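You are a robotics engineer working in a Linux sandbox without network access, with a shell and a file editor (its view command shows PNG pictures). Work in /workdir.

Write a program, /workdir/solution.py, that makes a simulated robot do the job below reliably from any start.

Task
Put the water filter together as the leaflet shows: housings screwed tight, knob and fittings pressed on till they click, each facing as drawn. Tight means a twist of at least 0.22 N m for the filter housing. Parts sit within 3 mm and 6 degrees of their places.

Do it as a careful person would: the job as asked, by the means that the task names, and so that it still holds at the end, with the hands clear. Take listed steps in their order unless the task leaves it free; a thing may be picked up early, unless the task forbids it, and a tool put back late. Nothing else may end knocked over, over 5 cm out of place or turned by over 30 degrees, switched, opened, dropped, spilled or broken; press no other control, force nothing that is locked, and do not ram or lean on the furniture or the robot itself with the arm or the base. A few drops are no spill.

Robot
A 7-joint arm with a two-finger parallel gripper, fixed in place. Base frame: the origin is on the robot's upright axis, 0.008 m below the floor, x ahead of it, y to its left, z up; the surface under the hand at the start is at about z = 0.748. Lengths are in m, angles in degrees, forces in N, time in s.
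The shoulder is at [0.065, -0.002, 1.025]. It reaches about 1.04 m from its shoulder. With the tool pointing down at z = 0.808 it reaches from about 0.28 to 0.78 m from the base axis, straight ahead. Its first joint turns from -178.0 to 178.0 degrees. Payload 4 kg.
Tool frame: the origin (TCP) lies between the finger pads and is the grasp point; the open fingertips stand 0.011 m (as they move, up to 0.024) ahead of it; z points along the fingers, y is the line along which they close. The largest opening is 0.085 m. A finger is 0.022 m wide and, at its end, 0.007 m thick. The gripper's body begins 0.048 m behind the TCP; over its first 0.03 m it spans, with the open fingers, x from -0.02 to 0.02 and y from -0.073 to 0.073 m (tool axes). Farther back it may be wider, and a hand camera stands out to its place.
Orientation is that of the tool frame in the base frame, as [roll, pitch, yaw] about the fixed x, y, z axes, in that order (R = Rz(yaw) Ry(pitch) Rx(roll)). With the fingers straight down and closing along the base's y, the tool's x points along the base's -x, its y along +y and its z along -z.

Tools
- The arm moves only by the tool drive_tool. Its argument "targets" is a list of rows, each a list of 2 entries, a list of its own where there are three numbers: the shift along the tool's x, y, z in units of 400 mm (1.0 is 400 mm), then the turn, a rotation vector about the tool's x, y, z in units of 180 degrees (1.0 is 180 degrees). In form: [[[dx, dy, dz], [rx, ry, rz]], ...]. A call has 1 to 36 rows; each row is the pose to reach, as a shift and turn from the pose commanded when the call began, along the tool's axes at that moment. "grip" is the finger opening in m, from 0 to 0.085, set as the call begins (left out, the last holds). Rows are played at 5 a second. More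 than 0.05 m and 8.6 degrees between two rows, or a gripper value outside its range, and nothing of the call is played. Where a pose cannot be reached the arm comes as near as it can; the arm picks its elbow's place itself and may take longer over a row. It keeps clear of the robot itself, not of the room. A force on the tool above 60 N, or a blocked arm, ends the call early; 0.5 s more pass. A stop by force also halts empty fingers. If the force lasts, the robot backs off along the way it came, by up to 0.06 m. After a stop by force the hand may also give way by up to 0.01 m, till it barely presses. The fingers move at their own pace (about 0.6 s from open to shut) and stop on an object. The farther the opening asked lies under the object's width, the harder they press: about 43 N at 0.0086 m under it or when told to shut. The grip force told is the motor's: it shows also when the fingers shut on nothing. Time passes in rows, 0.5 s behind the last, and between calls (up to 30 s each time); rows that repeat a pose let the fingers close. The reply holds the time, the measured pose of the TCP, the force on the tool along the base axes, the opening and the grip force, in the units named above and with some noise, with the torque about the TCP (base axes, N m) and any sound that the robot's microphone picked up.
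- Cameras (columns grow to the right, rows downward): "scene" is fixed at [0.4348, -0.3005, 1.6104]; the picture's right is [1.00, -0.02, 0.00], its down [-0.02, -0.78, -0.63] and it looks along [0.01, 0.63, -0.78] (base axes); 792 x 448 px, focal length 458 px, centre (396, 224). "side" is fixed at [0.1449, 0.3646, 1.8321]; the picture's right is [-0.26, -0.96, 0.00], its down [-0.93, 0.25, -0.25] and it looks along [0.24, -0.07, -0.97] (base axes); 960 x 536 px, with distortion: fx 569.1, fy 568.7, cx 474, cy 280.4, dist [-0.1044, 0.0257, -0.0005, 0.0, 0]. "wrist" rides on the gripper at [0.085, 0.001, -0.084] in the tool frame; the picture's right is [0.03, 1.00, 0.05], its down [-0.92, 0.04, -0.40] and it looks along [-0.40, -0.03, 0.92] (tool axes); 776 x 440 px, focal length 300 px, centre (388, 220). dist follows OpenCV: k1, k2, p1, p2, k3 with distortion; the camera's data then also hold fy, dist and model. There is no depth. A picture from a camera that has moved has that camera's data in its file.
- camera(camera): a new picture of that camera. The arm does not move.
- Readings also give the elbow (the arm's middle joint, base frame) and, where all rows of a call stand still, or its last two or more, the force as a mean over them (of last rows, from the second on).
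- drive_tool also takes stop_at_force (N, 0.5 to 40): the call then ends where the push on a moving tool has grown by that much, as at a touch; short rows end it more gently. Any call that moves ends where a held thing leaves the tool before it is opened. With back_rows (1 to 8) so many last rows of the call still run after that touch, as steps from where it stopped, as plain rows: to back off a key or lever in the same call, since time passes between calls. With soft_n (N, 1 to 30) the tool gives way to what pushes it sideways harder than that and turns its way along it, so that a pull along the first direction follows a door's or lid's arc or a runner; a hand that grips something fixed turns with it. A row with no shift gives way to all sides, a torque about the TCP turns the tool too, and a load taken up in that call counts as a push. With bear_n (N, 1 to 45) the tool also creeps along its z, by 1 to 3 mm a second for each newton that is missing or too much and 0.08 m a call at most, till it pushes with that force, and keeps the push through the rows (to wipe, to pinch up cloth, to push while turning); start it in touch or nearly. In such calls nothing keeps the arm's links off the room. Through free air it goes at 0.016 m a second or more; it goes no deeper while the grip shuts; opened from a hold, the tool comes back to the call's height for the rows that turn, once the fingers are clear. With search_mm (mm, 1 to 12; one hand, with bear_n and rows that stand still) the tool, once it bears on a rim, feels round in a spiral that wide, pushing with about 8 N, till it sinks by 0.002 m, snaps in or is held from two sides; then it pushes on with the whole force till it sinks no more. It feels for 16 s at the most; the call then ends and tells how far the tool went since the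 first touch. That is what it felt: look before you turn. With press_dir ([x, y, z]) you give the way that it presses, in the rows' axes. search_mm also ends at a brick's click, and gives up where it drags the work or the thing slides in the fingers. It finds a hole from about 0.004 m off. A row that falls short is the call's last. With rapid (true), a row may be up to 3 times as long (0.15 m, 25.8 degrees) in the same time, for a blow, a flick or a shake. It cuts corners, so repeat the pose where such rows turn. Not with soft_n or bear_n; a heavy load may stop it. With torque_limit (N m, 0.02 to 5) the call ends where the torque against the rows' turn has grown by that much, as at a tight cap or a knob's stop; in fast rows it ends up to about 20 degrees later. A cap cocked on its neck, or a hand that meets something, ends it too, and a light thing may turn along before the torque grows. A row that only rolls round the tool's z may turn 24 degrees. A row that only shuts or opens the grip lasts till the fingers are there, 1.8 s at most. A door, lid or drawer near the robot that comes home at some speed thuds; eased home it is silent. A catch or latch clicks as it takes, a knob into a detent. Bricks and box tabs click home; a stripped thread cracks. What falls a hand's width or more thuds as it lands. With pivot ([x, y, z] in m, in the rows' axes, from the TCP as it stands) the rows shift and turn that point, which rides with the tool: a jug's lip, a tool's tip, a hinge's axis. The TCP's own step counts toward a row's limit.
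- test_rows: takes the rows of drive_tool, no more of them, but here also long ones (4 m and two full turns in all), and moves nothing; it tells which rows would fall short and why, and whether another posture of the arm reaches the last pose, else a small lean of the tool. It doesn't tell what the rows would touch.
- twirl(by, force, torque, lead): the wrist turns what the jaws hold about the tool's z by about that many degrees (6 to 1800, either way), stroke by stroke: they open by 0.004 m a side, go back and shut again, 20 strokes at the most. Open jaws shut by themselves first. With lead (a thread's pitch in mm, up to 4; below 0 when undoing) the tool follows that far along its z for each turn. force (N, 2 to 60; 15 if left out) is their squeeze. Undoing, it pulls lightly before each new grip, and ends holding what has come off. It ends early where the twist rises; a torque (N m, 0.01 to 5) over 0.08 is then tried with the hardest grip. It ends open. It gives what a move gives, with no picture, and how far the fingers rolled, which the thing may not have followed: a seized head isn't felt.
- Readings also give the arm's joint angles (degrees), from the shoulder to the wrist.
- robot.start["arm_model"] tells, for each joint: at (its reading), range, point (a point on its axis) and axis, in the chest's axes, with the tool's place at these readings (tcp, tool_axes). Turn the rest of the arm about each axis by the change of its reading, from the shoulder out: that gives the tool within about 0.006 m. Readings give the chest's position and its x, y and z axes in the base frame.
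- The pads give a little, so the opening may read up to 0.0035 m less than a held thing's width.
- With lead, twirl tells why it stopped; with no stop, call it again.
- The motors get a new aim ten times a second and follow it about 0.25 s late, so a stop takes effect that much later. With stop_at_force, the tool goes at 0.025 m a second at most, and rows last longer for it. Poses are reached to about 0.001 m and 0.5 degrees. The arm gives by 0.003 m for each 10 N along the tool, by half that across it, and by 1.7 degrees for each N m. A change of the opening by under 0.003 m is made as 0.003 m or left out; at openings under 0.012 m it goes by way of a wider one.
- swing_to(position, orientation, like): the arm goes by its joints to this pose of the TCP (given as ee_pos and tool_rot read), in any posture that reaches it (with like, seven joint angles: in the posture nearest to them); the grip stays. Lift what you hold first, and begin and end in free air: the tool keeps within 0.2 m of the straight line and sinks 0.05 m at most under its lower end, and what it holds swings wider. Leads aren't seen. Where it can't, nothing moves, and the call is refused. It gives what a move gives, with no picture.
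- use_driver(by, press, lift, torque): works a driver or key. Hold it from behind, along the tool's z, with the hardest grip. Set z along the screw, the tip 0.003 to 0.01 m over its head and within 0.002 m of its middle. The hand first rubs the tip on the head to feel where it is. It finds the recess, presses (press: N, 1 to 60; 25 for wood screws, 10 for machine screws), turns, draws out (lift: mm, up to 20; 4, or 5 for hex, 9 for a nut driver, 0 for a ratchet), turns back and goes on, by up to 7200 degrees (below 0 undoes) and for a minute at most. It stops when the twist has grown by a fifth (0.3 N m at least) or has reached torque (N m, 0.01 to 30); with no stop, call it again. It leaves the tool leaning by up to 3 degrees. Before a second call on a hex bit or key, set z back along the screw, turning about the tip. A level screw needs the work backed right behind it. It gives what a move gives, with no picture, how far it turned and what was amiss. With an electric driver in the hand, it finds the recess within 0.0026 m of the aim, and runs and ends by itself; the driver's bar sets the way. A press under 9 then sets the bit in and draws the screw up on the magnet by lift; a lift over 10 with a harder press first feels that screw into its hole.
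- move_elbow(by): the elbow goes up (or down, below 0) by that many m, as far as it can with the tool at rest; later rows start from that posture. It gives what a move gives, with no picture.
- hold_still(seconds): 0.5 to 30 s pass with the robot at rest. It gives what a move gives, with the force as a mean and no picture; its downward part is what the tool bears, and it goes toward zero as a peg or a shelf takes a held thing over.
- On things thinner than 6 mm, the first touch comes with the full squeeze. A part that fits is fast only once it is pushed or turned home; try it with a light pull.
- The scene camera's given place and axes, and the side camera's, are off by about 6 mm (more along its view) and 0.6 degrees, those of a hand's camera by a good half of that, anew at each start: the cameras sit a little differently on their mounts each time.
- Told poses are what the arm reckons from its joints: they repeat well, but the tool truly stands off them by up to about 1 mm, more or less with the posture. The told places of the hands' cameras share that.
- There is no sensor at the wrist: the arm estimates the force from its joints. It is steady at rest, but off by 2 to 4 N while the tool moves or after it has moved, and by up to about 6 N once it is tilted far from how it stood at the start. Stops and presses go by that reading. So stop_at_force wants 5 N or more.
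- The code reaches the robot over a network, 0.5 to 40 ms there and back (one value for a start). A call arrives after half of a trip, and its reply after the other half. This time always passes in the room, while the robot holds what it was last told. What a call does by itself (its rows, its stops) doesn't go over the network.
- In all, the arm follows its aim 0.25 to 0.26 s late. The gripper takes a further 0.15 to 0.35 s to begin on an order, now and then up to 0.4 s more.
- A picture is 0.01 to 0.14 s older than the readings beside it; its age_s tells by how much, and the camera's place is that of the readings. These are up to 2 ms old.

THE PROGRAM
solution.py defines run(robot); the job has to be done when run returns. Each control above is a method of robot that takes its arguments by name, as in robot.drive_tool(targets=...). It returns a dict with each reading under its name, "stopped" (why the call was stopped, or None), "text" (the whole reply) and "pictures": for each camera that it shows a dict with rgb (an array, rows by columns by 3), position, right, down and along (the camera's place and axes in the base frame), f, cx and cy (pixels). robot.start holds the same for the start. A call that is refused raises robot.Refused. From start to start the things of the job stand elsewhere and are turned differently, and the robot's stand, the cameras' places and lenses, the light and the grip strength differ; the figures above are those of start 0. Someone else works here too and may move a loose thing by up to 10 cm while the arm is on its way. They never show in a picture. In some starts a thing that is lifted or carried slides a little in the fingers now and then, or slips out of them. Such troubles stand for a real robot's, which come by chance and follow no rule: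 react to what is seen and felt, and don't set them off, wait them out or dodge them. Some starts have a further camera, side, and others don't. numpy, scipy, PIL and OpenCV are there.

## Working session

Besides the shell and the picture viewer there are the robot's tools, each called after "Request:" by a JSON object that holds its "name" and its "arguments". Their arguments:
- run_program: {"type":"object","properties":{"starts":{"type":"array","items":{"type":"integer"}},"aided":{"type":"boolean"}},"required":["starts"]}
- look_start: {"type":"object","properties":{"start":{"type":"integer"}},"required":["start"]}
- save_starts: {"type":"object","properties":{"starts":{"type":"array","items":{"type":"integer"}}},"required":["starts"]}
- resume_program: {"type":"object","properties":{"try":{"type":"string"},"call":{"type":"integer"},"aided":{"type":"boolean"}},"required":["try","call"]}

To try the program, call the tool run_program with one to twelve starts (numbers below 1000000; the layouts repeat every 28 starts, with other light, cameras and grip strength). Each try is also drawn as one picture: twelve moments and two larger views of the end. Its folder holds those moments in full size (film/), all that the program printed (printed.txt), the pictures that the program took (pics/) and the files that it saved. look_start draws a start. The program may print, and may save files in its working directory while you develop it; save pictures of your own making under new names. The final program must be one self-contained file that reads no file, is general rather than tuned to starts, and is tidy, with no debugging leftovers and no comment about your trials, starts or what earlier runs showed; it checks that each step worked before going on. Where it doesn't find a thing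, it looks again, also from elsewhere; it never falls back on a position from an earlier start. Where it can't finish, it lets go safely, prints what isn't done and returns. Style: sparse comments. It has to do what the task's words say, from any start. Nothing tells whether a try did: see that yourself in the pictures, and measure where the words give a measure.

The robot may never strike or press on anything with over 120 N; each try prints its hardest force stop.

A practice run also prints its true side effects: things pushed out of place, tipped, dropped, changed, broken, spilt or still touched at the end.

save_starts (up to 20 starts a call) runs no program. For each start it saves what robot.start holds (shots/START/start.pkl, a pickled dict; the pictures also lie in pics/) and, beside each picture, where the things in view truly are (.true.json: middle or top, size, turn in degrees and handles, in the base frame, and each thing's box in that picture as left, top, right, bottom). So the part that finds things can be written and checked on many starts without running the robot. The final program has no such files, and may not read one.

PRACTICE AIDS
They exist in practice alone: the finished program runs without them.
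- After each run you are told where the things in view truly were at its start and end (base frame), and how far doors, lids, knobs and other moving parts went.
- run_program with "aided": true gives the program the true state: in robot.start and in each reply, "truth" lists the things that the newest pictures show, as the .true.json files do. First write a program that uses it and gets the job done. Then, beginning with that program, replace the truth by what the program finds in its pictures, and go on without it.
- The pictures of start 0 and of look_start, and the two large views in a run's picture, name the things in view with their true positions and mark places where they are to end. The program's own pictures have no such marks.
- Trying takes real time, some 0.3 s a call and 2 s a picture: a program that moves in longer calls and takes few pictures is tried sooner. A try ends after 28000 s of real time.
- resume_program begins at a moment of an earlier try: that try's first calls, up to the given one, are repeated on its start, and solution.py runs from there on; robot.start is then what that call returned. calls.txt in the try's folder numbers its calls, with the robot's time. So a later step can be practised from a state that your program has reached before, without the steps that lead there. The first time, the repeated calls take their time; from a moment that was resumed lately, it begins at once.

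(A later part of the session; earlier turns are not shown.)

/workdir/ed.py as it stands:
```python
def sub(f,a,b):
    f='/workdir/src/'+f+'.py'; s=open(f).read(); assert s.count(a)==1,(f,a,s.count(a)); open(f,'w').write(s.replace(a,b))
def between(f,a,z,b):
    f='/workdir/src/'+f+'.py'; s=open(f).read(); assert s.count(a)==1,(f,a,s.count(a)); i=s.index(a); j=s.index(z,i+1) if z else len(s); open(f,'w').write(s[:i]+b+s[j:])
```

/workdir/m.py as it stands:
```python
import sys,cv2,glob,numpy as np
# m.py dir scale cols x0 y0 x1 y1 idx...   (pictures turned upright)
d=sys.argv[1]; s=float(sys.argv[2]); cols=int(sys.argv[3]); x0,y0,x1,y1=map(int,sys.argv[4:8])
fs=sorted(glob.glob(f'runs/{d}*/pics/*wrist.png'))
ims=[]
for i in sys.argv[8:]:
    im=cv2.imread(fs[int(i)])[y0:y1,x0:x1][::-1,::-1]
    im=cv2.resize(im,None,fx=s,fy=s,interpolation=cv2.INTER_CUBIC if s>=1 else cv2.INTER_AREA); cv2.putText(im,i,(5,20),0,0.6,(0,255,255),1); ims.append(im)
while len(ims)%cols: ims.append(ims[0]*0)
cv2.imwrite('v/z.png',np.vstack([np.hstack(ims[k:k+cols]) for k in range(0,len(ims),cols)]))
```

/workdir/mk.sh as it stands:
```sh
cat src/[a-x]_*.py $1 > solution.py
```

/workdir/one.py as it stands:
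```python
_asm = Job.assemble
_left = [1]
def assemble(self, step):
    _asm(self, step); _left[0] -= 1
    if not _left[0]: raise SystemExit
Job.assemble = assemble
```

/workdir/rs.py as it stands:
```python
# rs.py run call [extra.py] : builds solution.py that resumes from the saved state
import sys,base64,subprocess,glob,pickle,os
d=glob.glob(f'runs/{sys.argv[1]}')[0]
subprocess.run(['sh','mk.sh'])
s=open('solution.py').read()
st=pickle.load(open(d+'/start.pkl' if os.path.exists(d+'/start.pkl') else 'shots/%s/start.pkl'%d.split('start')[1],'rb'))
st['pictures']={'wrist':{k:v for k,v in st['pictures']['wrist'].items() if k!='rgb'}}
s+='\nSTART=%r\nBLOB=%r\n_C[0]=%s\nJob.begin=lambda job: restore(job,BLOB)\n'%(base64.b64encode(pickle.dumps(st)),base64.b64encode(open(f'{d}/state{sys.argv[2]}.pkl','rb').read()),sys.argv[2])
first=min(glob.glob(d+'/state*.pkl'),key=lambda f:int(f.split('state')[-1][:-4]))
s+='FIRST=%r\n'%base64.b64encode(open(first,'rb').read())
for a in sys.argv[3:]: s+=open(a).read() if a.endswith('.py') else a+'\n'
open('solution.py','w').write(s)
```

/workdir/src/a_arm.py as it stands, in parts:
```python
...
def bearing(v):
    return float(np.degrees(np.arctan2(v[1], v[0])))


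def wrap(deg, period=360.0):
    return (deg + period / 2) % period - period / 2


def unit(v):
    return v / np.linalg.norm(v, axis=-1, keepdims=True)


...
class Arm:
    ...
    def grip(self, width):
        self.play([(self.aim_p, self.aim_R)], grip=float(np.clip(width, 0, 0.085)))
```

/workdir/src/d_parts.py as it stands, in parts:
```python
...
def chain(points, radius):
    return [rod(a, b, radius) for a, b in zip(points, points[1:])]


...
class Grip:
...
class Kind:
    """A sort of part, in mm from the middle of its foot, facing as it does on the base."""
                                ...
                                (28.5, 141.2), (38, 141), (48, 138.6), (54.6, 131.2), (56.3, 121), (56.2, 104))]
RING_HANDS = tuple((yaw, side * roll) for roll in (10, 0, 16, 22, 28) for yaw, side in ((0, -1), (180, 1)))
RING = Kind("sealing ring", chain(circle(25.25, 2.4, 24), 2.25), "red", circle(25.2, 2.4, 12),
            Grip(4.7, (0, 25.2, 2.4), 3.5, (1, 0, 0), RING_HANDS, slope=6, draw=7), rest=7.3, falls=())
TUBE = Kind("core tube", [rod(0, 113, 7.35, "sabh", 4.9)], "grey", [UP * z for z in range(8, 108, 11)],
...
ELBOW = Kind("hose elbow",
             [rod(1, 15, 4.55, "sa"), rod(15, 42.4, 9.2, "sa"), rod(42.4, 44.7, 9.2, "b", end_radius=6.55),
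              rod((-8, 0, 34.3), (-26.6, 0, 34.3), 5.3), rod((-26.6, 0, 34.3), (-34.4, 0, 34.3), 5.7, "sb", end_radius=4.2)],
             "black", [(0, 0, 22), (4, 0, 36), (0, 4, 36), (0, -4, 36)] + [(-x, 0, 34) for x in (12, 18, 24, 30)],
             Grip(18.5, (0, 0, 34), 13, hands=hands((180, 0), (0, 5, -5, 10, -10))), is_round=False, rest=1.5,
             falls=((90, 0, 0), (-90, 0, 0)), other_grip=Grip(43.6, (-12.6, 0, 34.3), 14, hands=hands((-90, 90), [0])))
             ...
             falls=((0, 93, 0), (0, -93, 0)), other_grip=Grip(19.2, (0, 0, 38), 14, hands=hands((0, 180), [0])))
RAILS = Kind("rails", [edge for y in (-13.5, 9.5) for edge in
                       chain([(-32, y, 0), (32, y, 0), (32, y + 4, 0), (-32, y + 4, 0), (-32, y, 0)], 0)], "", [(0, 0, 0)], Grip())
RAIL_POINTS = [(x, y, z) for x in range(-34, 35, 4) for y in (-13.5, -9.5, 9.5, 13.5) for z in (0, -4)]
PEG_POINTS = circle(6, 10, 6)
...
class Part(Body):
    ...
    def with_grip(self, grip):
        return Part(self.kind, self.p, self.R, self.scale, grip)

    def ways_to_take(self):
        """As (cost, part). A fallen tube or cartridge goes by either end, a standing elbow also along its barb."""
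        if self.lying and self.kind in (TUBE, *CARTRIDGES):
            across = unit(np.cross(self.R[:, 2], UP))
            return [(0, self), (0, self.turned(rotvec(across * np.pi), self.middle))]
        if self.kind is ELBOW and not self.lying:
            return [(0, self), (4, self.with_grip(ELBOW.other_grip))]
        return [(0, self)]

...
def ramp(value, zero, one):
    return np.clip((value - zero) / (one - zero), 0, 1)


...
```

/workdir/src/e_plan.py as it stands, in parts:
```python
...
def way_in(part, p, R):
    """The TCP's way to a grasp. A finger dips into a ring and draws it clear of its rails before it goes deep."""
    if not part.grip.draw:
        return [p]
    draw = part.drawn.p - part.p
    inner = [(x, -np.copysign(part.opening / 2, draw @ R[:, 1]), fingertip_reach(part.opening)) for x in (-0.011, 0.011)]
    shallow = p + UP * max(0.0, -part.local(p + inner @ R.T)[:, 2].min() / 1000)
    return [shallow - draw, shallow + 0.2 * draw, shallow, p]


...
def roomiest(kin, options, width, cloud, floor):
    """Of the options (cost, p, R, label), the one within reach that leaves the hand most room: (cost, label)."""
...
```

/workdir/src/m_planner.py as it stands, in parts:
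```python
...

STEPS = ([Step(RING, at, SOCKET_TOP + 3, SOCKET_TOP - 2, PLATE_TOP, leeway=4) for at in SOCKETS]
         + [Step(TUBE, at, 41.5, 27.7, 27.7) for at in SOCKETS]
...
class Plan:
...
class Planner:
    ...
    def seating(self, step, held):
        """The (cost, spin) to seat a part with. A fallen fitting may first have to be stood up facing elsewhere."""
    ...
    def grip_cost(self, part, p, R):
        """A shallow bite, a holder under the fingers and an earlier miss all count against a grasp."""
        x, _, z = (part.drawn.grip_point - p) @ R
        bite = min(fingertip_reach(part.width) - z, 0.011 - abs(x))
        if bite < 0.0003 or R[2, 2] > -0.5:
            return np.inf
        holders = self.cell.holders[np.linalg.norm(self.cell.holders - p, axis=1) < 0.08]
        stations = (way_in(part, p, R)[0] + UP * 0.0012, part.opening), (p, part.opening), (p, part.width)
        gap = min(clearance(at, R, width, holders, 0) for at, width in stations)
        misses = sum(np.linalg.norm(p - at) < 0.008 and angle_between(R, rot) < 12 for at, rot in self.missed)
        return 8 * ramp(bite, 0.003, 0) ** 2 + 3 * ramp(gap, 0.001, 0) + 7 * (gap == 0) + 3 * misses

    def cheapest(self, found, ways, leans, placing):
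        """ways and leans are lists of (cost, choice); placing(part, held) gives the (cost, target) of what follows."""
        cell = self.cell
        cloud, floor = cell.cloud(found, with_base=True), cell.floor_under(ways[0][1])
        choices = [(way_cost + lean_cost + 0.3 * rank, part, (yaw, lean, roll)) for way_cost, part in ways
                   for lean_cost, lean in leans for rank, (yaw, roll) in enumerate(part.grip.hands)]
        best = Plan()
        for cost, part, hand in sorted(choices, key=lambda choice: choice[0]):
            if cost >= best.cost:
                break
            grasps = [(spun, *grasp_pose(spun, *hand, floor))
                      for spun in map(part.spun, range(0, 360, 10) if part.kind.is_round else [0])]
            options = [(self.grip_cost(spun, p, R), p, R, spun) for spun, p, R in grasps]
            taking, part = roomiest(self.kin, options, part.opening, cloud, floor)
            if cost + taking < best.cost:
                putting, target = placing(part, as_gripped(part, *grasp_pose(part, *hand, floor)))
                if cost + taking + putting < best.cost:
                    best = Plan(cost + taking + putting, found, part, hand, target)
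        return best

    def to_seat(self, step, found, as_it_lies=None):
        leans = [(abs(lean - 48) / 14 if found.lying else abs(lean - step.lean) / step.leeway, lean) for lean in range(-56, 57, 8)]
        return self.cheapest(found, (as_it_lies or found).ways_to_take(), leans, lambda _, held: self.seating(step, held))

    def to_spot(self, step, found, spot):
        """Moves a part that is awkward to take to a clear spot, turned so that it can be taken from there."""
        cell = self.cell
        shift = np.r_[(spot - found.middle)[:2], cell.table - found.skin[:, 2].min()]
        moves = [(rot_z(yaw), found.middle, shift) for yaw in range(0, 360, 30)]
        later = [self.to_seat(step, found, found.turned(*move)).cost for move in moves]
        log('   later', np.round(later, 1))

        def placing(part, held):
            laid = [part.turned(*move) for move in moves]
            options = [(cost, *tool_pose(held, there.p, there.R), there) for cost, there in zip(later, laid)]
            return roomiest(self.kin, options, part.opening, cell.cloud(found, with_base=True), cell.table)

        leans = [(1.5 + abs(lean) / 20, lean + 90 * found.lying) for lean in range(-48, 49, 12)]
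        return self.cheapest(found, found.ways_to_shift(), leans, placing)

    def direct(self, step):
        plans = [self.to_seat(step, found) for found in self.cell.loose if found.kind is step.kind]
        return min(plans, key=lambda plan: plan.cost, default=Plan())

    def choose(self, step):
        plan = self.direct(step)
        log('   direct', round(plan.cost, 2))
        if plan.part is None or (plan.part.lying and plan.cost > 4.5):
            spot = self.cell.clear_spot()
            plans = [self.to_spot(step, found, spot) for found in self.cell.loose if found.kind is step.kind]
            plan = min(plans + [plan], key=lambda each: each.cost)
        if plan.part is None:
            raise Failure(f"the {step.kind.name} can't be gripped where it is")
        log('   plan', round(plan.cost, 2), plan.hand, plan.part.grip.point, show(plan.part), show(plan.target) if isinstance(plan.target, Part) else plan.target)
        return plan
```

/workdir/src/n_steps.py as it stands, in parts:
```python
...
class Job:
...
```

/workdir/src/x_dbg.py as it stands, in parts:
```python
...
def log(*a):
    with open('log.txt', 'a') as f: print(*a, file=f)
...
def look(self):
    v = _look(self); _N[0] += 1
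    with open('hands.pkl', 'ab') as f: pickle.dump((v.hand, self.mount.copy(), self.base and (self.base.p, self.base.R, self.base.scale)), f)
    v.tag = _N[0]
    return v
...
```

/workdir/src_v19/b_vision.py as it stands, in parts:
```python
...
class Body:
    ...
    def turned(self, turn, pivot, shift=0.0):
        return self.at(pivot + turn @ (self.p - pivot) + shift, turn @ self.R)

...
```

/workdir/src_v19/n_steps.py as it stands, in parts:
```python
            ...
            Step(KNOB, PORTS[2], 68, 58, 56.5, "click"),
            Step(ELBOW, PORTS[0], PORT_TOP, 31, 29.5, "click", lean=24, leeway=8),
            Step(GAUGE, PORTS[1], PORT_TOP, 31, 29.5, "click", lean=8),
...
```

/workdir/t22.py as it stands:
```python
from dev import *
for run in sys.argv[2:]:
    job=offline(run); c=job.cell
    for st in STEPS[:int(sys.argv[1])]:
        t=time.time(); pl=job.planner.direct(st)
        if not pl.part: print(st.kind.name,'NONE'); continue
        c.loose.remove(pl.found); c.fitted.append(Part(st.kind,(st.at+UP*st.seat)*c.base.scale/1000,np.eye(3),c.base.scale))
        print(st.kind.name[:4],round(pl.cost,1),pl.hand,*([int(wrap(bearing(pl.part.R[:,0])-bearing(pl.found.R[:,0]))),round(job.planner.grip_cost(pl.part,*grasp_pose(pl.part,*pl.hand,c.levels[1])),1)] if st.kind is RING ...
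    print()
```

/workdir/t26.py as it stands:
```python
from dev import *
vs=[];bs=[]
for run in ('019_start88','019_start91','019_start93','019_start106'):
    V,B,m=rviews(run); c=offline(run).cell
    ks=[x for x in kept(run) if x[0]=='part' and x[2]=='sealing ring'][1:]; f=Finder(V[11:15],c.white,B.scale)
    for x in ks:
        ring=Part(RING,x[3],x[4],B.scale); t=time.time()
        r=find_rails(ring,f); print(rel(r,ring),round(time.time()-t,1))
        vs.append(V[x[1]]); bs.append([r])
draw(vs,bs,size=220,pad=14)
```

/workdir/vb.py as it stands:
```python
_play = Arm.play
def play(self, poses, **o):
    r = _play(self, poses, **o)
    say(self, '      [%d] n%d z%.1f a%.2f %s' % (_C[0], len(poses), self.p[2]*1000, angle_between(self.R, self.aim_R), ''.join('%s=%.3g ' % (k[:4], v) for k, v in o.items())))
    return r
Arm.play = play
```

View /workdir/v/z.png

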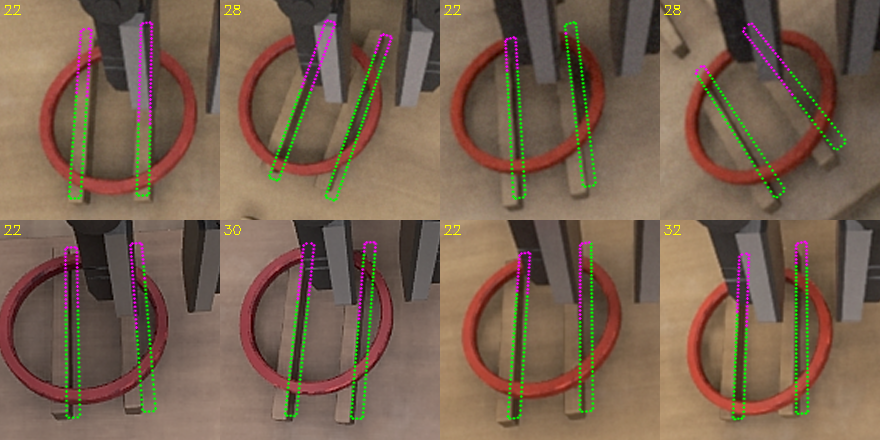

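Request:
{"name": "resume_program", "arguments": {"try": "019_start106", "call": 109}}

```text
start 106: the program ran to its end; ended at 437 s after 144 calls; force stops 0; side effects: none; picture: runs/022_start106/film.png
truly, at the start (base frame, m): filter base middle [0.323, 0.484, 0.753], turned -45.0 degrees; sealing ring middle [0.104, 0.833, 0.755], turned -126.0 degrees; core tube middle [0.017, 0.727, 0.802], turned 166.0 degrees; white sediment cartridge middle [0.109, 0.575, 0.796], turned 113.0 degrees; sealing ring middle [0.166, 0.772, 0.755], turned -132.0 degrees; core tube middle [0.075, 0.689, 0.802], turned 136.0 degrees; black carbon cartridge middle [0.025, 0.627, 0.796], turned 103.0 degrees; sealing ring middle [0.225, 0.719, 0.755], turned 23.0 degrees; core tube middle [0.125, 0.621, 0.802], turned 49.0 degrees; orange ceramic cartridge middle [-0.057, 0.689, 0.796], turned -162.0 degrees; valve core middle [0.626, 0.305, 0.767], turned 58.0 degrees; filter housing middle [0.51, 0.261, 0.803], turned -155.0 degrees; filter housing middle [0.579, 0.211, 0.803], turned 1.0 degrees; filter housing middle [0.647, 0.159, 0.803], turned 155.0 degrees; hose elbow middle [0.604, 0.417, 0.769], turned -32.0 degrees; pressure gauge middle [0.546, 0.327, 0.778], turned 106.0 degrees
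truly, at the end (base frame, m): filter base middle [0.323, 0.484, 0.753], turned -45.0 degrees; sealing ring middle [0.4, 0.445, 0.761], turned 69.0 degrees; core tube middle [0.017, 0.727, 0.802], turned 166.0 degrees; white sediment cartridge middle [0.109, 0.575, 0.796], turned 113.0 degrees; sealing ring middle [0.342, 0.503, 0.761], turned -79.0 degrees; core tube middle [0.075, 0.689, 0.802], turned 136.0 degrees; black carbon cartridge middle [0.025, 0.627, 0.796], turned 103.0 degrees; sealing ring middle [0.285, 0.56, 0.761], turned 69.0 degrees; core tube middle [0.125, 0.621, 0.802], turned 49.0 degrees; orange ceramic cartridge middle [-0.057, 0.689, 0.796], turned -162.0 degrees; valve core middle [0.626, 0.305, 0.767], turned 58.0 degrees; filter housing middle [0.51, 0.261, 0.803], turned -155.0 degrees; filter housing middle [0.579, 0.211, 0.803], turned 1.0 degrees; filter housing middle [0.647, 0.159, 0.803], turned 155.0 degrees; hose elbow middle [0.604, 0.417, 0.769], turned -32.0 degrees; pressure gauge middle [0.546, 0.327, 0.778], turned 106.0 degrees
sealing ring: the grip missed it
sealing ring: the grip missed it
sealing ring: the grip missed it
sealing ring: the grip missed it
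sealing ring: the grip missed it
```

```bash
cd /workdir && cat > lg.sh <<'E'
d=$(ls -d runs/${1:-*}* | tail -1); echo $d; sed 's/ stopped in row.*touch/ t/; s/ e 0.0 0.0 0.0//' $d/log.txt | cut -c1-150; tail -5 $d/printed.txt | cut -c1-200
E
sh lg.sh; python rs.py 019_start93 164 one.py
```

```text
runs/022_start106
sealing ring 176.2 call 110
   direct 2.02
   plan 2.02 (0, 0, -16) (0, 25.2, 2.4) (106,832,753.7 y167 t0.3) 300
   look 1 -0.4,1.0,0.0/0.0,0.2,0.0 0.92
   look 2 -0.4,0.1,-0.3/-0.1,-0.5,0.0 0.84
   grip e -0.0 -0.3 0.2 F 0.4 0.7 1.0 w 0.0 33.5
  MISHAP the grip missed it 123
  sealing ring [0.44, 0.01, 0.01] 6
     (102,827,752.9 y0 t0.1)
   direct 3.96
   plan 3.96 (180, 0, 16) (0, 25.2, 2.4) (102,827,752.9 y169 t0.1) 60
   look 7 -0.5,-0.5,0.0/0.1,0.1,-0.0 0.97
   look 8 -0.2,0.4,-0.6/0.5,0.0,-0.0 0.97
   grip e -0.1 -0.3 -0.2 F 2.0 1.2 0.6 w 0.0 33.8
  MISHAP the grip missed it 145
  sealing ring [0.42, 0.01, 0.0] 12
     (103,819,753.1 y0 t0.7)
   direct 3.32
   plan 3.32 (180, 0, 28) (0, 25.2, 2.4) (103,819,753.1 y-159 t0.7) 60
   look 13 -0.9,-0.3,0.0/-0.1,0.1,0.0 0.97
   look 14 0.2,0.2,-0.8/-0.5,-0.3,0.0 0.97
   grip e 0.2 -0.3 -0.3 F 1.9 2.3 1.3 w 0.0 33.4
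  MISHAP the grip missed it 168
  sealing ring [0.43, 0.01, -0.0] 18
     (94,819,751.5 y0 t10.8)
   direct 4.04
   plan 4.04 (180, 0, 10) (0, 25.2, 2.4) (94,819,751.5 y-149 t10.8) 60
   look 19 -0.1,-0.1,0.2/0.3,-0.1,0.0 0.89
   look 20 0.0,-0.2,-0.1/1.7,-1.1,0.1 0.96
   grip e -0.7 -0.2 -0.1 F 1.9 1.5 0.3 w 0.0 32.7
  MISHAP the grip missed it 191
  sealing ring [0.42, 0.01, 0.01] 24
     (85,817,750.7 y0 t8.8)
   direct 4.58
   plan 4.58 (180, 0, 10) (0, 25.2, 2.4) (85,817,750.7 y-139 t8.8) 60
   look 25 -0.0,-0.2,-0.1/0.2,-0.4,-0.0 0.93
   look 26 -0.2,0.5,0.0/1.2,-1.1,0.0 0.93
   grip e 0.6 -0.2 0.2 F 1.9 2.5 2.6 w 0.0 30.9
  MISHAP the grip missed it 215
  sealing ring [0.51, 0.01, 0.01] 30
     (74,807,745.9 y0 t1.0)
   direct 9.85
   plan 9.85 (0, -16, 0) (0, 25.2, 2.4) (74,807,745.9 y80 t1.0) 240
   look 31 -0.2,0.0,0.4/-0.4,-0.2,-0.0 1.0
   look 32 -0.5,0.1,-1.0/-0.4,0.7,0.0 1.0
   grip e 0.0 -0.3 0.3 F 2.5 1.9 -0.4 w 3.4 37.6
     held -0.3,0.5,3.8/1.2,-1.2,0.3 0.68
   base 33 [ 1.3 -1.4] -0.1 0.95 [-17.6 138.6]
     held -0.8,0.1,-0.1/-0.5,-1.5,-0.2 0.71
   base 34 [0.1 0.2] -0.0 0.57 [-16.5 140.1]
   down [0. 0.] 38.3 e 0.2 0.2 -0.4 F 1.9 1.0 0.7 w 3.0 36.7
     redness 0.86 0.62
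   ring 35 0.0,0.0,0.0/0.0,0.0,0.0
sealing ring: the grip missed it
sealing ring: the grip missed it
sealing ring: the grip missed it
sealing ring: the grip missed it
sealing ring: the grip missed it
```

Request:
{"name": "resume_program", "arguments": {"try": "019_start93", "call": 164}}

```text
start 93: the program ran to its end; ended at 326 s after 39 calls; force stops 0; side effects: none; picture: runs/023_start93/film.png
truly, at the start (base frame, m): filter base middle [0.364, 0.407, 0.763], turned -50.0 degrees; sealing ring middle [0.221, 0.799, 0.766], turned 56.0 degrees; core tube middle [0.114, 0.738, 0.816], turned -76.0 degrees; white sediment cartridge middle [0.147, 0.59, 0.81], turned -152.0 degrees; sealing ring middle [0.272, 0.738, 0.766], turned -163.0 degrees; core tube middle [0.162, 0.648, 0.816], turned -35.0 degrees; black carbon cartridge middle [0.083, 0.661, 0.81], turned 71.0 degrees; sealing ring middle [0.335, 0.675, 0.766], turned -140.0 degrees; core tube middle [0.245, 0.591, 0.816], turned 106.0 degrees; orange ceramic cartridge middle [0.176, 0.543, 0.81], turned 131.0 degrees; valve core middle [0.625, 0.188, 0.776], turned 123.0 degrees; filter housing middle [0.491, 0.197, 0.818], turned -101.0 degrees; filter housing middle [0.541, 0.137, 0.818], turned 2.0 degrees; filter housing middle [0.589, 0.047, 0.818], turned 40.0 degrees; hose elbow middle [0.684, 0.31, 0.781], turned -57.0 degrees; pressure gauge middle [0.608, 0.263, 0.793], turned -57.0 degrees
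truly, at the end (base frame, m): filter base middle [0.364, 0.407, 0.763], turned -50.0 degrees; sealing ring middle [0.444, 0.36, 0.772], turned 166.0 degrees; core tube middle [0.114, 0.66, 0.763], turned 7.0 degrees; white sediment cartridge middle [0.15, 0.584, 0.81], turned -129.0 degrees; sealing ring middle [0.33, 0.493, 0.772], turned -118.0 degrees; core tube middle [0.387, 0.427, 0.83], turned 124.0 degrees; black carbon cartridge middle [0.083, 0.661, 0.81], turned 71.0 degrees; sealing ring middle [0.387, 0.426, 0.772], turned -80.0 degrees; core tube middle [0.33, 0.494, 0.83], turned -84.0 degrees; orange ceramic cartridge middle [0.176, 0.543, 0.81], turned 131.0 degrees; valve core middle [0.625, 0.188, 0.776], turned 123.0 degrees; filter housing middle [0.491, 0.197, 0.818], turned -101.0 degrees; filter housing middle [0.541, 0.137, 0.818], turned 2.0 degrees; filter housing middle [0.589, 0.047, 0.818], turned 40.0 degrees; hose elbow middle [0.684, 0.31, 0.781], turned -57.0 degrees; pressure gauge middle [0.608, 0.263, 0.793], turned -57.0 degrees
core tube: it slipped from the fingers
Stopped: the core tube can't be gripped where it is. Not done: core tube, white cartridge, black cartridge, orange cartridge, filter housing, filter housing, filter housing, valve core, knob, hose elbow, pressure gauge, spout.
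```

```bash
cd /workdir && sh lg.sh
```

```text
runs/023_start93
core tube 257.8 call 165
   direct 1.09
   plan 1.09 (0, -8, 0) (0, 0, 100) (114,738,756.0 y90 t0.1) 240
   look 1 0.1,0.3,-0.1/0.0,-0.0,-0.0 0.84
   look 2 -0.1,-0.2,0.1/-0.0,0.0,-0.0 0.87
   grip e 0.9 -0.1 -0.1 F -2.1 -0.6 1.5 w 15.1 49.9
  HEARD heard: thud 176
it was held back F -3.1 0.5 0.4 w 0.0 39.8 heard: thud stopped in row 6: the held thing left the tool
lost F -3.1 0.5 0.4 w 0.0 39.8 heard: thud stopped in row 6: the held thing left the tool
  MISHAP it slipped from the fingers 178
  core tube [0.3, 0.31, 0.17, 0.15] 6
     (122,601,760.4 y-173 t88.5)
   direct inf
   clutter [0.065 0.066 0.057 0.058 0.058 0.058 0.058 0.059 0.057 0.059 0.057 0.057
 0.055 0.055 0.054 0.053 0.052 0.051]
   later [0.4 0.3 0.2 inf inf 1.3 0.3 0.2 0.9 inf inf 1.9]
core tube: it slipped from the fingers
Stopped: the core tube can't be gripped where it is. Not done: core tube, white cartridge, black cartridge, orange cartridge, filter housing, filter housing, filter housing, valve core, knob, hose elb
```

```bash
cd /workdir && cat > e2.py <<'E'
from ed import *
sub('m_planner','''        leans = [(1.5 + abs(lean) / 20, lean + 90 * found.lying) for lean in range(-48, 49, 12)]''',
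'''        leans = [(1.5 + abs(lean) / 20, lean + upright) for lean in range(-48, 49, 12) for upright in ((90, -90) if found.lying else [0])]''')
sub('d_parts','''RAILS = Kind("rails", [edge for y in (-13.5, 9.5) for edge in
                       chain([(-32, y, 0), (32, y, 0), (32, y + 4, 0), (-32, y + 4, 0), (-32, y, 0)], 0)], "", [(0, 0, 0)], Grip())''',
'''RAILS = Kind("rails", [edge for y in (-13.5, 9.5) for z in (0, -RING.rest) for edge in
                       chain([(-32, y, z), (32, y, z), (32, y + 4, z), (-32, y + 4, z), (-32, y, z)], 0)], "", [(0, 0, 0)], Grip())''')
E
python e2.py; python t26.py; cp v/z.png v/z1.png
cat > e1.py <<'E'
_close = Job.close_on
def close_on(self, *a):
    _p = Arm.play
    def play(s, poses, **o):
        r = _p(s, poses, **o); self.cell.look(); return r
    Arm.play = play
    log(way_in(*a[:3]), a[0].grip_point)
    _close(self, *a); raise SystemExit
Job.close_on = close_on
E
python rs.py 019_start106 109 vb.py e1.py
```

```text
3.0,0.0,0.0/-0.3,0.0,2.0 1.6
-2.0,-5.0,0.0/-0.4,0.3,-18.0 0.9
-6.0,0.0,0.0/-0.0,0.6,2.0 1.6
1.0,2.0,0.0/0.2,0.6,26.0 1.7
-1.0,-5.0,0.0/0.3,0.2,0.0 1.2
-4.0,2.0,0.0/-0.5,0.3,-10.0 1.6
1.0,0.0,0.0/0.1,0.1,4.0 1.7
4.0,-4.0,0.0/0.2,-0.1,-2.0 1.6
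```

Request:
{"name": "resume_program", "arguments": {"try": "019_start106", "call": 109}}

```text
start 106: the program ran to its end; ended at 200 s after 21 calls; force stops 0; side effects: wf seal0 is still touched; picture: runs/024_start106/film.png
truly, at the start (base frame, m): filter base middle [0.323, 0.484, 0.753], turned -45.0 degrees; sealing ring middle [0.104, 0.833, 0.755], turned -126.0 degrees; core tube middle [0.017, 0.727, 0.802], turned 166.0 degrees; white sediment cartridge middle [0.109, 0.575, 0.796], turned 113.0 degrees; sealing ring middle [0.166, 0.772, 0.755], turned -132.0 degrees; core tube middle [0.075, 0.689, 0.802], turned 136.0 degrees; black carbon cartridge middle [0.025, 0.627, 0.796], turned 103.0 degrees; sealing ring middle [0.225, 0.719, 0.755], turned 23.0 degrees; core tube middle [0.125, 0.621, 0.802], turned 49.0 degrees; orange ceramic cartridge middle [-0.057, 0.689, 0.796], turned -162.0 degrees; valve core middle [0.626, 0.305, 0.767], turned 58.0 degrees; filter housing middle [0.51, 0.261, 0.803], turned -155.0 degrees; filter housing middle [0.579, 0.211, 0.803], turned 1.0 degrees; filter housing middle [0.647, 0.159, 0.803], turned 155.0 degrees; hose elbow middle [0.604, 0.417, 0.769], turned -32.0 degrees; pressure gauge middle [0.546, 0.327, 0.778], turned 106.0 degrees
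truly, at the end (base frame, m): filter base middle [0.323, 0.484, 0.753], turned -45.0 degrees; sealing ring middle [0.1, 0.83, 0.755], turned -117.0 degrees; core tube middle [0.017, 0.727, 0.802], turned 166.0 degrees; white sediment cartridge middle [0.109, 0.575, 0.796], turned 113.0 degrees; core tube middle [0.075, 0.689, 0.802], turned 136.0 degrees; black carbon cartridge middle [0.025, 0.627, 0.796], turned 103.0 degrees; sealing ring middle [0.285, 0.56, 0.761], turned 69.0 degrees; core tube middle [0.125, 0.621, 0.802], turned 49.0 degrees; orange ceramic cartridge middle [-0.057, 0.689, 0.796], turned -162.0 degrees; valve core middle [0.626, 0.305, 0.767], turned 58.0 degrees; filter housing middle [0.51, 0.261, 0.803], turned -155.0 degrees; filter housing middle [0.579, 0.211, 0.803], turned 1.0 degrees; filter housing middle [0.647, 0.159, 0.803], turned 155.0 degrees; hose elbow middle [0.604, 0.417, 0.769], turned -32.0 degrees; pressure gauge middle [0.546, 0.327, 0.778], turned 106.0 degrees; swan-neck spout middle [0.689, 0.258, 0.819], turned -32.0 degrees
```

```bash
cd /workdir && sh lg.sh; python m.py 024 1.1 4 290 130 490 330 -8 -7 -6 -5 -4 -3 -2 -1; python -c "
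import cv2,numpy as np
cv2.imwrite('v/z.png',np.vstack([cv2.imread('v/z1.png'),cv2.imread('v/z.png')]))"
```

```text
runs/024_start106
sealing ring 176.2 call 110
      [111] n5 z972.2 a0.00  e -0.3 -0.2 0.6 F 1.4 0.3 -1.5 w 85.1 0.0
   direct 2.02
   plan 2.02 (0, 0, -16) (0, 25.2, 2.4) (106,832,753.7 y167 t0.3) 300
      [113] n13 z971.8 a0.27 grip=0.0146  e -0.5 0.4 0.2 F 2.2 1.7 -0.3 w 14.8 0.1
   look 1 -0.6,1.2,0.1/0.1,-0.1,-0.0 0.96
      [115] n6 z798.2 a0.33 grip=0.0146 stop=14  e -0.0 0.1 -0.3 F 1.3 2.7 1.8 w 14.8 0.1
   look 2 -0.2,-0.2,-0.5/-0.0,-0.2,-0.0 0.84
[array([0.09840594, 0.80268734, 0.77548615]), array([0.09667939, 0.7945662 , 0.7754719 ]), array([0.09696715, 0.79591972, 0.77547428]), array([0.09696
      [117] n1 z800.6 a0.27 stop=10  e -0.5 -0.4 0.1 F 1.7 1.4 -0.5 w 14.8 0.1
      [119] n1 z775.2 a0.35 stop=8  e 0.2 -0.1 -0.3 F 2.3 0.1 0.1 w 14.8 0.1
      [121] n1 z776.5 a0.44 stop=8  e 0.4 0.3 1.0 F -0.8 0.7 1.7 w 14.8 0.1
      [123] n1 z775.9 a0.35 stop=8  e 0.4 -0.2 0.4 F -0.5 1.6 1.8 w 14.8 0.2
      [125] n1 z775.7 a0.35 stop=8  e 0.3 -0.2 0.2 F -0.5 1.6 1.7 w 14.8 0.4
      [127] n1 z775.6 a0.33 grip=0  e 0.2 -0.3 0.1 F -0.5 1.4 0.8 w 0.0 33.8
   grip e 0.2 -0.3 0.1 F -0.5 1.4 0.8 w 0.0 33.8
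      [129] n1 z776.6 a0.28 grip=0.0146  e 0.4 -0.0 1.1 F 1.4 1.4 1.8 w 14.8 0.3
```

View /workdir/v/z.png

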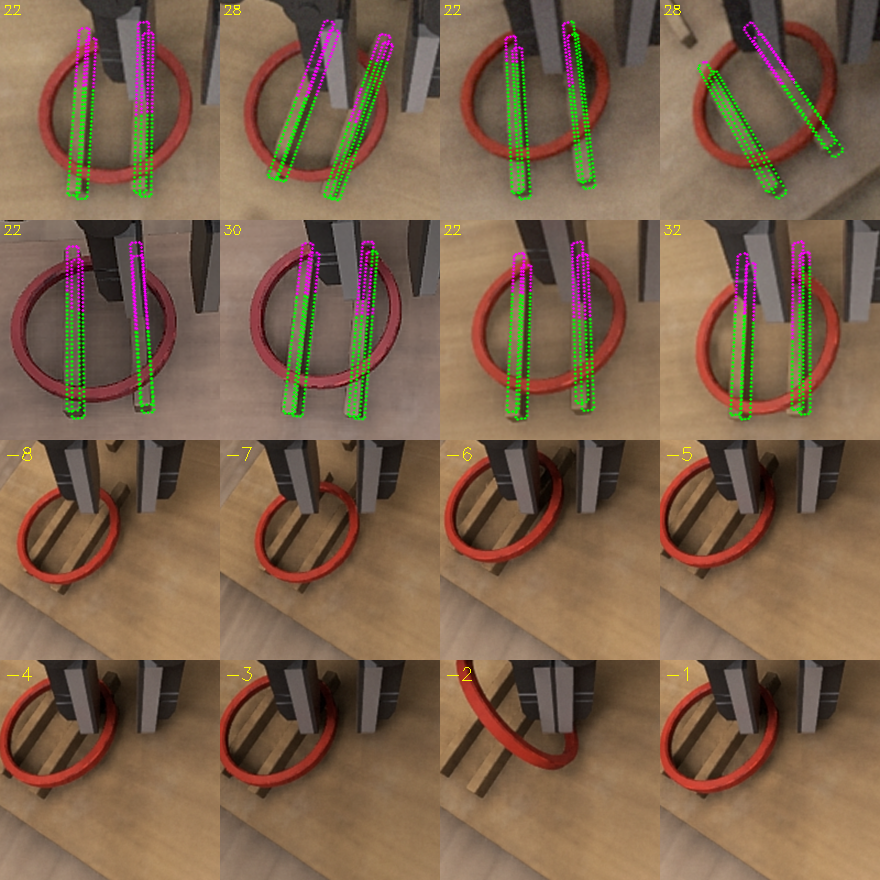

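```bash
cd /workdir && cat > e2.py <<'E'
from ed import *
sub('d_parts','3.5, (1, 0, 0), RING_HANDS, slope=6, draw=7)','6, (1, 0, 0), RING_HANDS, slope=0)')
sub('d_parts','for roll in (10, 0, 16, 22, 28)','for roll in (0, 8, 14, 20)')
sub('d_parts','for y in (-13.5, -9.5, 9.5, 13.5) for z in (0, -4)]','for y in (-14, -9, 9, 14) for z in (0, -4)]')
sub('d_parts','''        if self.kind is ELBOW and not''','''        if self.kind is RING:
            return [(cost, self.with_grip(replace(self.grip, draw=draw))) for cost, draw in ((0, 0), (0.1, 5), (0.3, 9), (1, 13))]
        if self.kind is ELBOW and not''')
sub('e_plan','shallow + 0.2 * draw','shallow + 0.0015 * unit(draw)')
sub('m_planner','leeway=4)','leeway=8)')
sub('m_planner','8 * ramp(bite, 0.003, 0) ** 2','8 * ramp(bite, 0.0055, 0) ** 2')
sub('m_planner','def cheapest(self, found, ways, leans, placing):','def cheapest(self, found, ways, leans, placing, best):')
sub('m_planner','''        best = Plan()
        for cost, part''','''        for cost, part''')
sub('m_planner','''            taking, part = roomiest(self.kin, options, part''','''            options = [option for option in options if cost + option[0] < best.cost]
            taking, part = roomiest(self.kin, options, part''')
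sub('m_planner','def to_seat(self, step, found, as_it_lies=None):','def to_seat(self, step, found, best, as_it_lies=None):')
sub('m_planner','self.seating(step, held))','self.seating(step, held), best)')
sub('m_planner','def to_spot(self, step, found, spot):','def to_spot(self, step, found, best, spot):')
sub('m_planner','self.to_seat(step, found, found.turned(*move))','self.to_seat(step, found, Plan(), found.turned(*move))')
sub('m_planner','leans, placing)\n\n    def direct','leans, placing, best)\n\n    def direct')
between('m_planner','    def direct','    def choose','''    def candidates(self, step):
        return sorted((part for part in self.cell.loose if part.kind is step.kind), key=lambda part: np.linalg.norm(part.p))

    def direct(self, step):
        plan = Plan()
        for found in self.candidates(step):
            plan = self.to_seat(step, found, plan)
        return plan

''')
between('m_planner','            plans = [self.to_spot','        if plan.part is None:\n            raise','''            for found in self.candidates(step):
                plan = self.to_spot(step, found, plan, spot)
''')
sub('m_planner','plan.part.grip.point, show','plan.part.grip.point, plan.part.grip.draw, int(wrap(bearing(plan.part.R[:,0])-bearing(plan.found.R[:,0]))), show')
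E
python e2.py; sed -i 's/\*(\[int(wrap/*([pl.part.grip.draw,int(wrap/' t22.py; python t22.py 3 019_start88 019_start102 019_start90 019_start91 019_start93 019_start106
```

```text
seal 0.3 (0, 0, 0) 5 0 0.0 1s; seal 3.0 (0, -16, 0) 9 19 0.0 13s; seal 3.2 (0, -16, 0) 9 -20 0.0 11s; 
seal 0.4 (0, 0, 0) 5 0 0.0 1s; seal 3.6 (0, 16, 0) 9 159 0.2 17s; seal 5.2 (180, -16, 14) 9 89 1.1 26s; 
seal 0.4 (0, 0, 0) 5 0 0.0 1s; seal 2.6 (0, 0, -8) 9 -19 0.0 10s; seal 4.6 (0, -16, -14) 9 -39 0.1 22s; 
seal 2.3 (0, -8, 0) 9 -9 0.0 9s; seal 3.0 (0, 0, -20) 5 -29 0.5 10s; seal 3.0 (0, -16, 0) 9 -10 0.0 7s; 
seal 0.4 (0, 0, 0) 5 0 0.0 1s; seal 1.0 (0, 0, -8) 5 0 0.0 2s; seal 2.4 (180, 0, 14) 9 19 0.0 8s; 
seal 0.4 (0, 0, 0) 5 0 0.0 1s; seal 2.1 (0, -8, 0) 9 -9 0.0 6s; seal 3.4 (0, -16, -8) 9 -10 0.0 14s; 
```

```bash
cd /workdir && sh mk.sh one.py && echo "_left[0]=3" >> solution.py
```

```text
(no output)
```

Request:
{"name": "run_program", "arguments": {"starts": [102,90,91,106]}}

```text
start 102: the program ran to its end; ended at 292 s after 157 calls; force stops 0; side effects: none; picture: runs/025_start102/film.png
truly, at the start (base frame, m): filter base middle [0.367, 0.442, 0.765], turned -27.0 degrees; sealing ring middle [0.168, 0.821, 0.768], turned 40.0 degrees; core tube middle [0.093, 0.727, 0.817], turned 161.0 degrees; white sediment cartridge middle [0.002, 0.677, 0.811], turned -22.0 degrees; sealing ring middle [0.228, 0.749, 0.768], turned 42.0 degrees; core tube middle [0.164, 0.675, 0.817], turned -113.0 degrees; black carbon cartridge middle [0.115, 0.532, 0.811], turned -7.0 degrees; sealing ring middle [0.283, 0.691, 0.768], turned 65.0 degrees; core tube middle [0.205, 0.595, 0.817], turned 56.0 degrees; orange ceramic cartridge middle [0.088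, 0.6, 0.811], turned 22.0 degrees; valve core middle [0.636, 0.266, 0.78], turned 49.0 degrees; filter housing middle [0.482, 0.239, 0.819], turned -98.0 degrees; filter housing middle [0.541, 0.159, 0.819], turned -94.0 degrees; filter housing middle [0.606, 0.123, 0.819], turned -160.0 degrees; hose elbow middle [0.584, 0.331, 0.781], turned -55.0 degrees; pressure gauge middle [0.609, 0.368, 0.792], turned -10.0 degrees
truly, at the end (base frame, m): filter base middle [0.367, 0.442, 0.765], turned -27.0 degrees; sealing ring middle [0.458, 0.429, 0.773], turned -4.0 degrees; core tube middle [0.093, 0.727, 0.817], turned 161.0 degrees; white sediment cartridge middle [0.002, 0.677, 0.811], turned -22.0 degrees; sealing ring middle [0.38, 0.468, 0.773], turned -11.0 degrees; core tube middle [0.164, 0.675, 0.817], turned -113.0 degrees; black carbon cartridge middle [0.115, 0.532, 0.811], turned -7.0 degrees; sealing ring middle [0.302, 0.507, 0.773], turned 148.0 degrees; core tube middle [0.205, 0.595, 0.817], turned 56.0 degrees; orange ceramic cartridge middle [0.088, 0.6, 0.811], turned 22.0 degrees; valve core middle [0.636, 0.266, 0.78], turned 49.0 degrees; filter housing middle [0.482, 0.239, 0.819], turned -98.0 degrees; filter housing middle [0.541, 0.159, 0.819], turned -94.0 degrees; filter housing middle [0.606, 0.123, 0.819], turned -160.0 degrees; hose elbow middle [0.584, 0.331, 0.781], turned -55.0 degrees; pressure gauge middle [0.609, 0.368, 0.792], turned -10.0 degrees

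start 90: the program ran to its end; ended at 286 s after 164 calls; force stops 0; side effects: none; picture: runs/025_start90/film.png
truly, at the start (base frame, m): filter base middle [0.316, 0.452, 0.759], turned -30.0 degrees; sealing ring middle [0.05, 0.822, 0.762], turned 74.0 degrees; core tube middle [-0.002, 0.709, 0.811], turned 1.0 degrees; white sediment cartridge middle [0.016, 0.6, 0.805], turned 69.0 degrees; sealing ring middle [0.119, 0.769, 0.762], turned -134.0 degrees; core tube middle [0.071, 0.663, 0.811], turned 149.0 degrees; black carbon cartridge middle [-0.048, 0.658, 0.805], turned -147.0 degrees; sealing ring middle [0.193, 0.724, 0.762], turned 63.0 degrees; core tube middle [0.126, 0.608, 0.811], turned -101.0 degrees; orange ceramic cartridge middle [0.079, 0.56, 0.805], turned 61.0 degrees; valve core middle [0.582, 0.297, 0.772], turned -79.0 degrees; filter housing middle [0.479, 0.253, 0.813], turned 158.0 degrees; filter housing middle [0.523, 0.192, 0.813], turned 63.0 degrees; filter housing middle [0.614, 0.128, 0.813], turned -7.0 degrees; hose elbow middle [0.586, 0.416, 0.777], turned -34.0 degrees; pressure gauge middle [0.541, 0.324, 0.786], turned -94.0 degrees
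truly, at the end (base frame, m): filter base middle [0.316, 0.452, 0.759], turned -31.0 degrees; sealing ring middle [0.406, 0.434, 0.768], turned 171.0 degrees; core tube middle [-0.002, 0.709, 0.811], turned 1.0 degrees; white sediment cartridge middle [0.016, 0.6, 0.805], turned 69.0 degrees; sealing ring middle [0.331, 0.477, 0.768], turned -47.0 degrees; core tube middle [0.071, 0.663, 0.811], turned 149.0 degrees; black carbon cartridge middle [-0.048, 0.658, 0.805], turned -147.0 degrees; sealing ring middle [0.257, 0.52, 0.768], turned 125.0 degrees; core tube middle [0.126, 0.608, 0.811], turned -101.0 degrees; orange ceramic cartridge middle [0.079, 0.56, 0.805], turned 61.0 degrees; valve core middle [0.582, 0.297, 0.772], turned -79.0 degrees; filter housing middle [0.479, 0.253, 0.813], turned 158.0 degrees; filter housing middle [0.523, 0.192, 0.813], turned 63.0 degrees; filter housing middle [0.614, 0.128, 0.813], turned -7.0 degrees; hose elbow middle [0.586, 0.416, 0.777], turned -34.0 degrees; pressure gauge middle [0.541, 0.324, 0.786], turned -94.0 degrees

start 91: the program ran to its end; ended at 974 s after 491 calls; force stops 0; side effects: none; picture: runs/025_start91/film.png
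truly, at the start (base frame, m): filter base middle [0.44, 0.397, 0.765], turned -82.0 degrees; sealing ring middle [0.251, 0.783, 0.767], turned 53.0 degrees; core tube middle [0.216, 0.691, 0.814], turned 137.0 degrees; white sediment cartridge middle [0.12, 0.617, 0.808], turned 141.0 degrees; sealing ring middle [0.326, 0.74, 0.767], turned -126.0 degrees; core tube middle [0.265, 0.629, 0.814], turned -136.0 degrees; black carbon cartridge middle [0.208, 0.567, 0.808], turned -140.0 degrees; sealing ring middle [0.39, 0.699, 0.767], turned -122.0 degrees; core tube middle [0.305, 0.6, 0.814], turned -73.0 degrees; orange ceramic cartridge middle [0.253, 0.532, 0.808], turned 64.0 degrees; valve core middle [0.677, 0.122, 0.777], turned -122.0 degrees; filter housing middle [0.514, 0.16, 0.815], turned -99.0 degrees; filter housing middle [0.569, 0.081, 0.815], turned -173.0 degrees; filter housing middle [0.644, 0.016, 0.815], turned 7.0 degrees; hose elbow middle [0.701, 0.256, 0.782], turned -55.0 degrees; pressure gauge middle [0.637, 0.227, 0.79], turned -173.0 degrees
truly, at the end (base frame, m): filter base middle [0.438, 0.395, 0.765], turned -83.0 degrees; sealing ring middle [0.466, 0.398, 0.773], turned 71.0 degrees; core tube middle [0.216, 0.692, 0.814], turned 137.0 degrees; white sediment cartridge middle [0.12, 0.617, 0.808], turned 141.0 degrees; sealing ring middle [0.475, 0.318, 0.773], turned -117.0 degrees; core tube middle [0.265, 0.629, 0.814], turned -136.0 degrees; black carbon cartridge middle [0.208, 0.567, 0.808], turned -140.0 degrees; sealing ring middle [0.456, 0.479, 0.773], turned 47.0 degrees; core tube middle [0.305, 0.6, 0.814], turned -73.0 degrees; orange ceramic cartridge middle [0.253, 0.532, 0.808], turned 64.0 degrees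; valve core middle [0.677, 0.122, 0.777], turned -122.0 degrees; filter housing middle [0.514, 0.16, 0.815], turned -99.0 degrees; filter housing middle [0.569, 0.081, 0.815], turned -173.0 degrees; filter housing middle [0.644, 0.016, 0.815], turned 7.0 degrees; hose elbow middle [0.701, 0.256, 0.782], turned -55.0 degrees; pressure gauge middle [0.637, 0.227, 0.79], turned -173.0 degrees
sealing ring: the grip missed it
sealing ring: it missed its socket
sealing ring: the grip missed it
sealing ring: it isn't where it was
sealing ring: it isn't where it was
sealing ring: it isn't where it was
sealing ring: it isn't where it was
sealing ring: it isn't where it was
sealing ring: it isn't where it was
sealing ring: it isn't where it was
sealing ring: it isn't where it was
Stopped: the sealing ring couldn't be put on. Not done: sealing ring, core tube, core tube, core tube, white cartridge, black cartridge, orange cartridge, filter housing, filter housing, filter housing, valve core, knob, hose elbow, pressure gauge, spout.

start 106: the program ran to its end; ended at 307 s after 199 calls; force stops 0; side effects: none; picture: runs/025_start106/film.png
truly, at the start (base frame, m): filter base middle [0.323, 0.484, 0.753], turned -45.0 degrees; sealing ring middle [0.104, 0.833, 0.755], turned -126.0 degrees; core tube middle [0.017, 0.727, 0.802], turned 166.0 degrees; white sediment cartridge middle [0.109, 0.575, 0.796], turned 113.0 degrees; sealing ring middle [0.166, 0.772, 0.755], turned -132.0 degrees; core tube middle [0.075, 0.689, 0.802], turned 136.0 degrees; black carbon cartridge middle [0.025, 0.627, 0.796], turned 103.0 degrees; sealing ring middle [0.225, 0.719, 0.755], turned 23.0 degrees; core tube middle [0.125, 0.621, 0.802], turned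 49.0 degrees; orange ceramic cartridge middle [-0.057, 0.689, 0.796], turned -162.0 degrees; valve core middle [0.626, 0.305, 0.767], turned 58.0 degrees; filter housing middle [0.51, 0.261, 0.803], turned -155.0 degrees; filter housing middle [0.579, 0.211, 0.803], turned 1.0 degrees; filter housing middle [0.647, 0.159, 0.803], turned 155.0 degrees; hose elbow middle [0.604, 0.417, 0.769], turned -32.0 degrees; pressure gauge middle [0.546, 0.327, 0.778], turned 106.0 degrees
truly, at the end (base frame, m): filter base middle [0.323, 0.483, 0.753], turned -45.0 degrees; sealing ring middle [0.4, 0.444, 0.761], turned -66.0 degrees; core tube middle [0.017, 0.727, 0.802], turned 166.0 degrees; white sediment cartridge middle [0.109, 0.575, 0.796], turned 113.0 degrees; sealing ring middle [0.342, 0.503, 0.761], turned -61.0 degrees; core tube middle [0.075, 0.689, 0.802], turned 136.0 degrees; black carbon cartridge middle [0.025, 0.627, 0.796], turned 103.0 degrees; sealing ring middle [0.284, 0.56, 0.761], turned 88.0 degrees; core tube middle [0.125, 0.621, 0.802], turned 49.0 degrees; orange ceramic cartridge middle [-0.057, 0.689, 0.796], turned -162.0 degrees; valve core middle [0.626, 0.305, 0.767], turned 58.0 degrees; filter housing middle [0.51, 0.261, 0.803], turned -155.0 degrees; filter housing middle [0.579, 0.211, 0.803], turned 1.0 degrees; filter housing middle [0.647, 0.159, 0.803], turned 155.0 degrees; hose elbow middle [0.604, 0.417, 0.769], turned -32.0 degrees; pressure gauge middle [0.546, 0.327, 0.778], turned 106.0 degrees
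```

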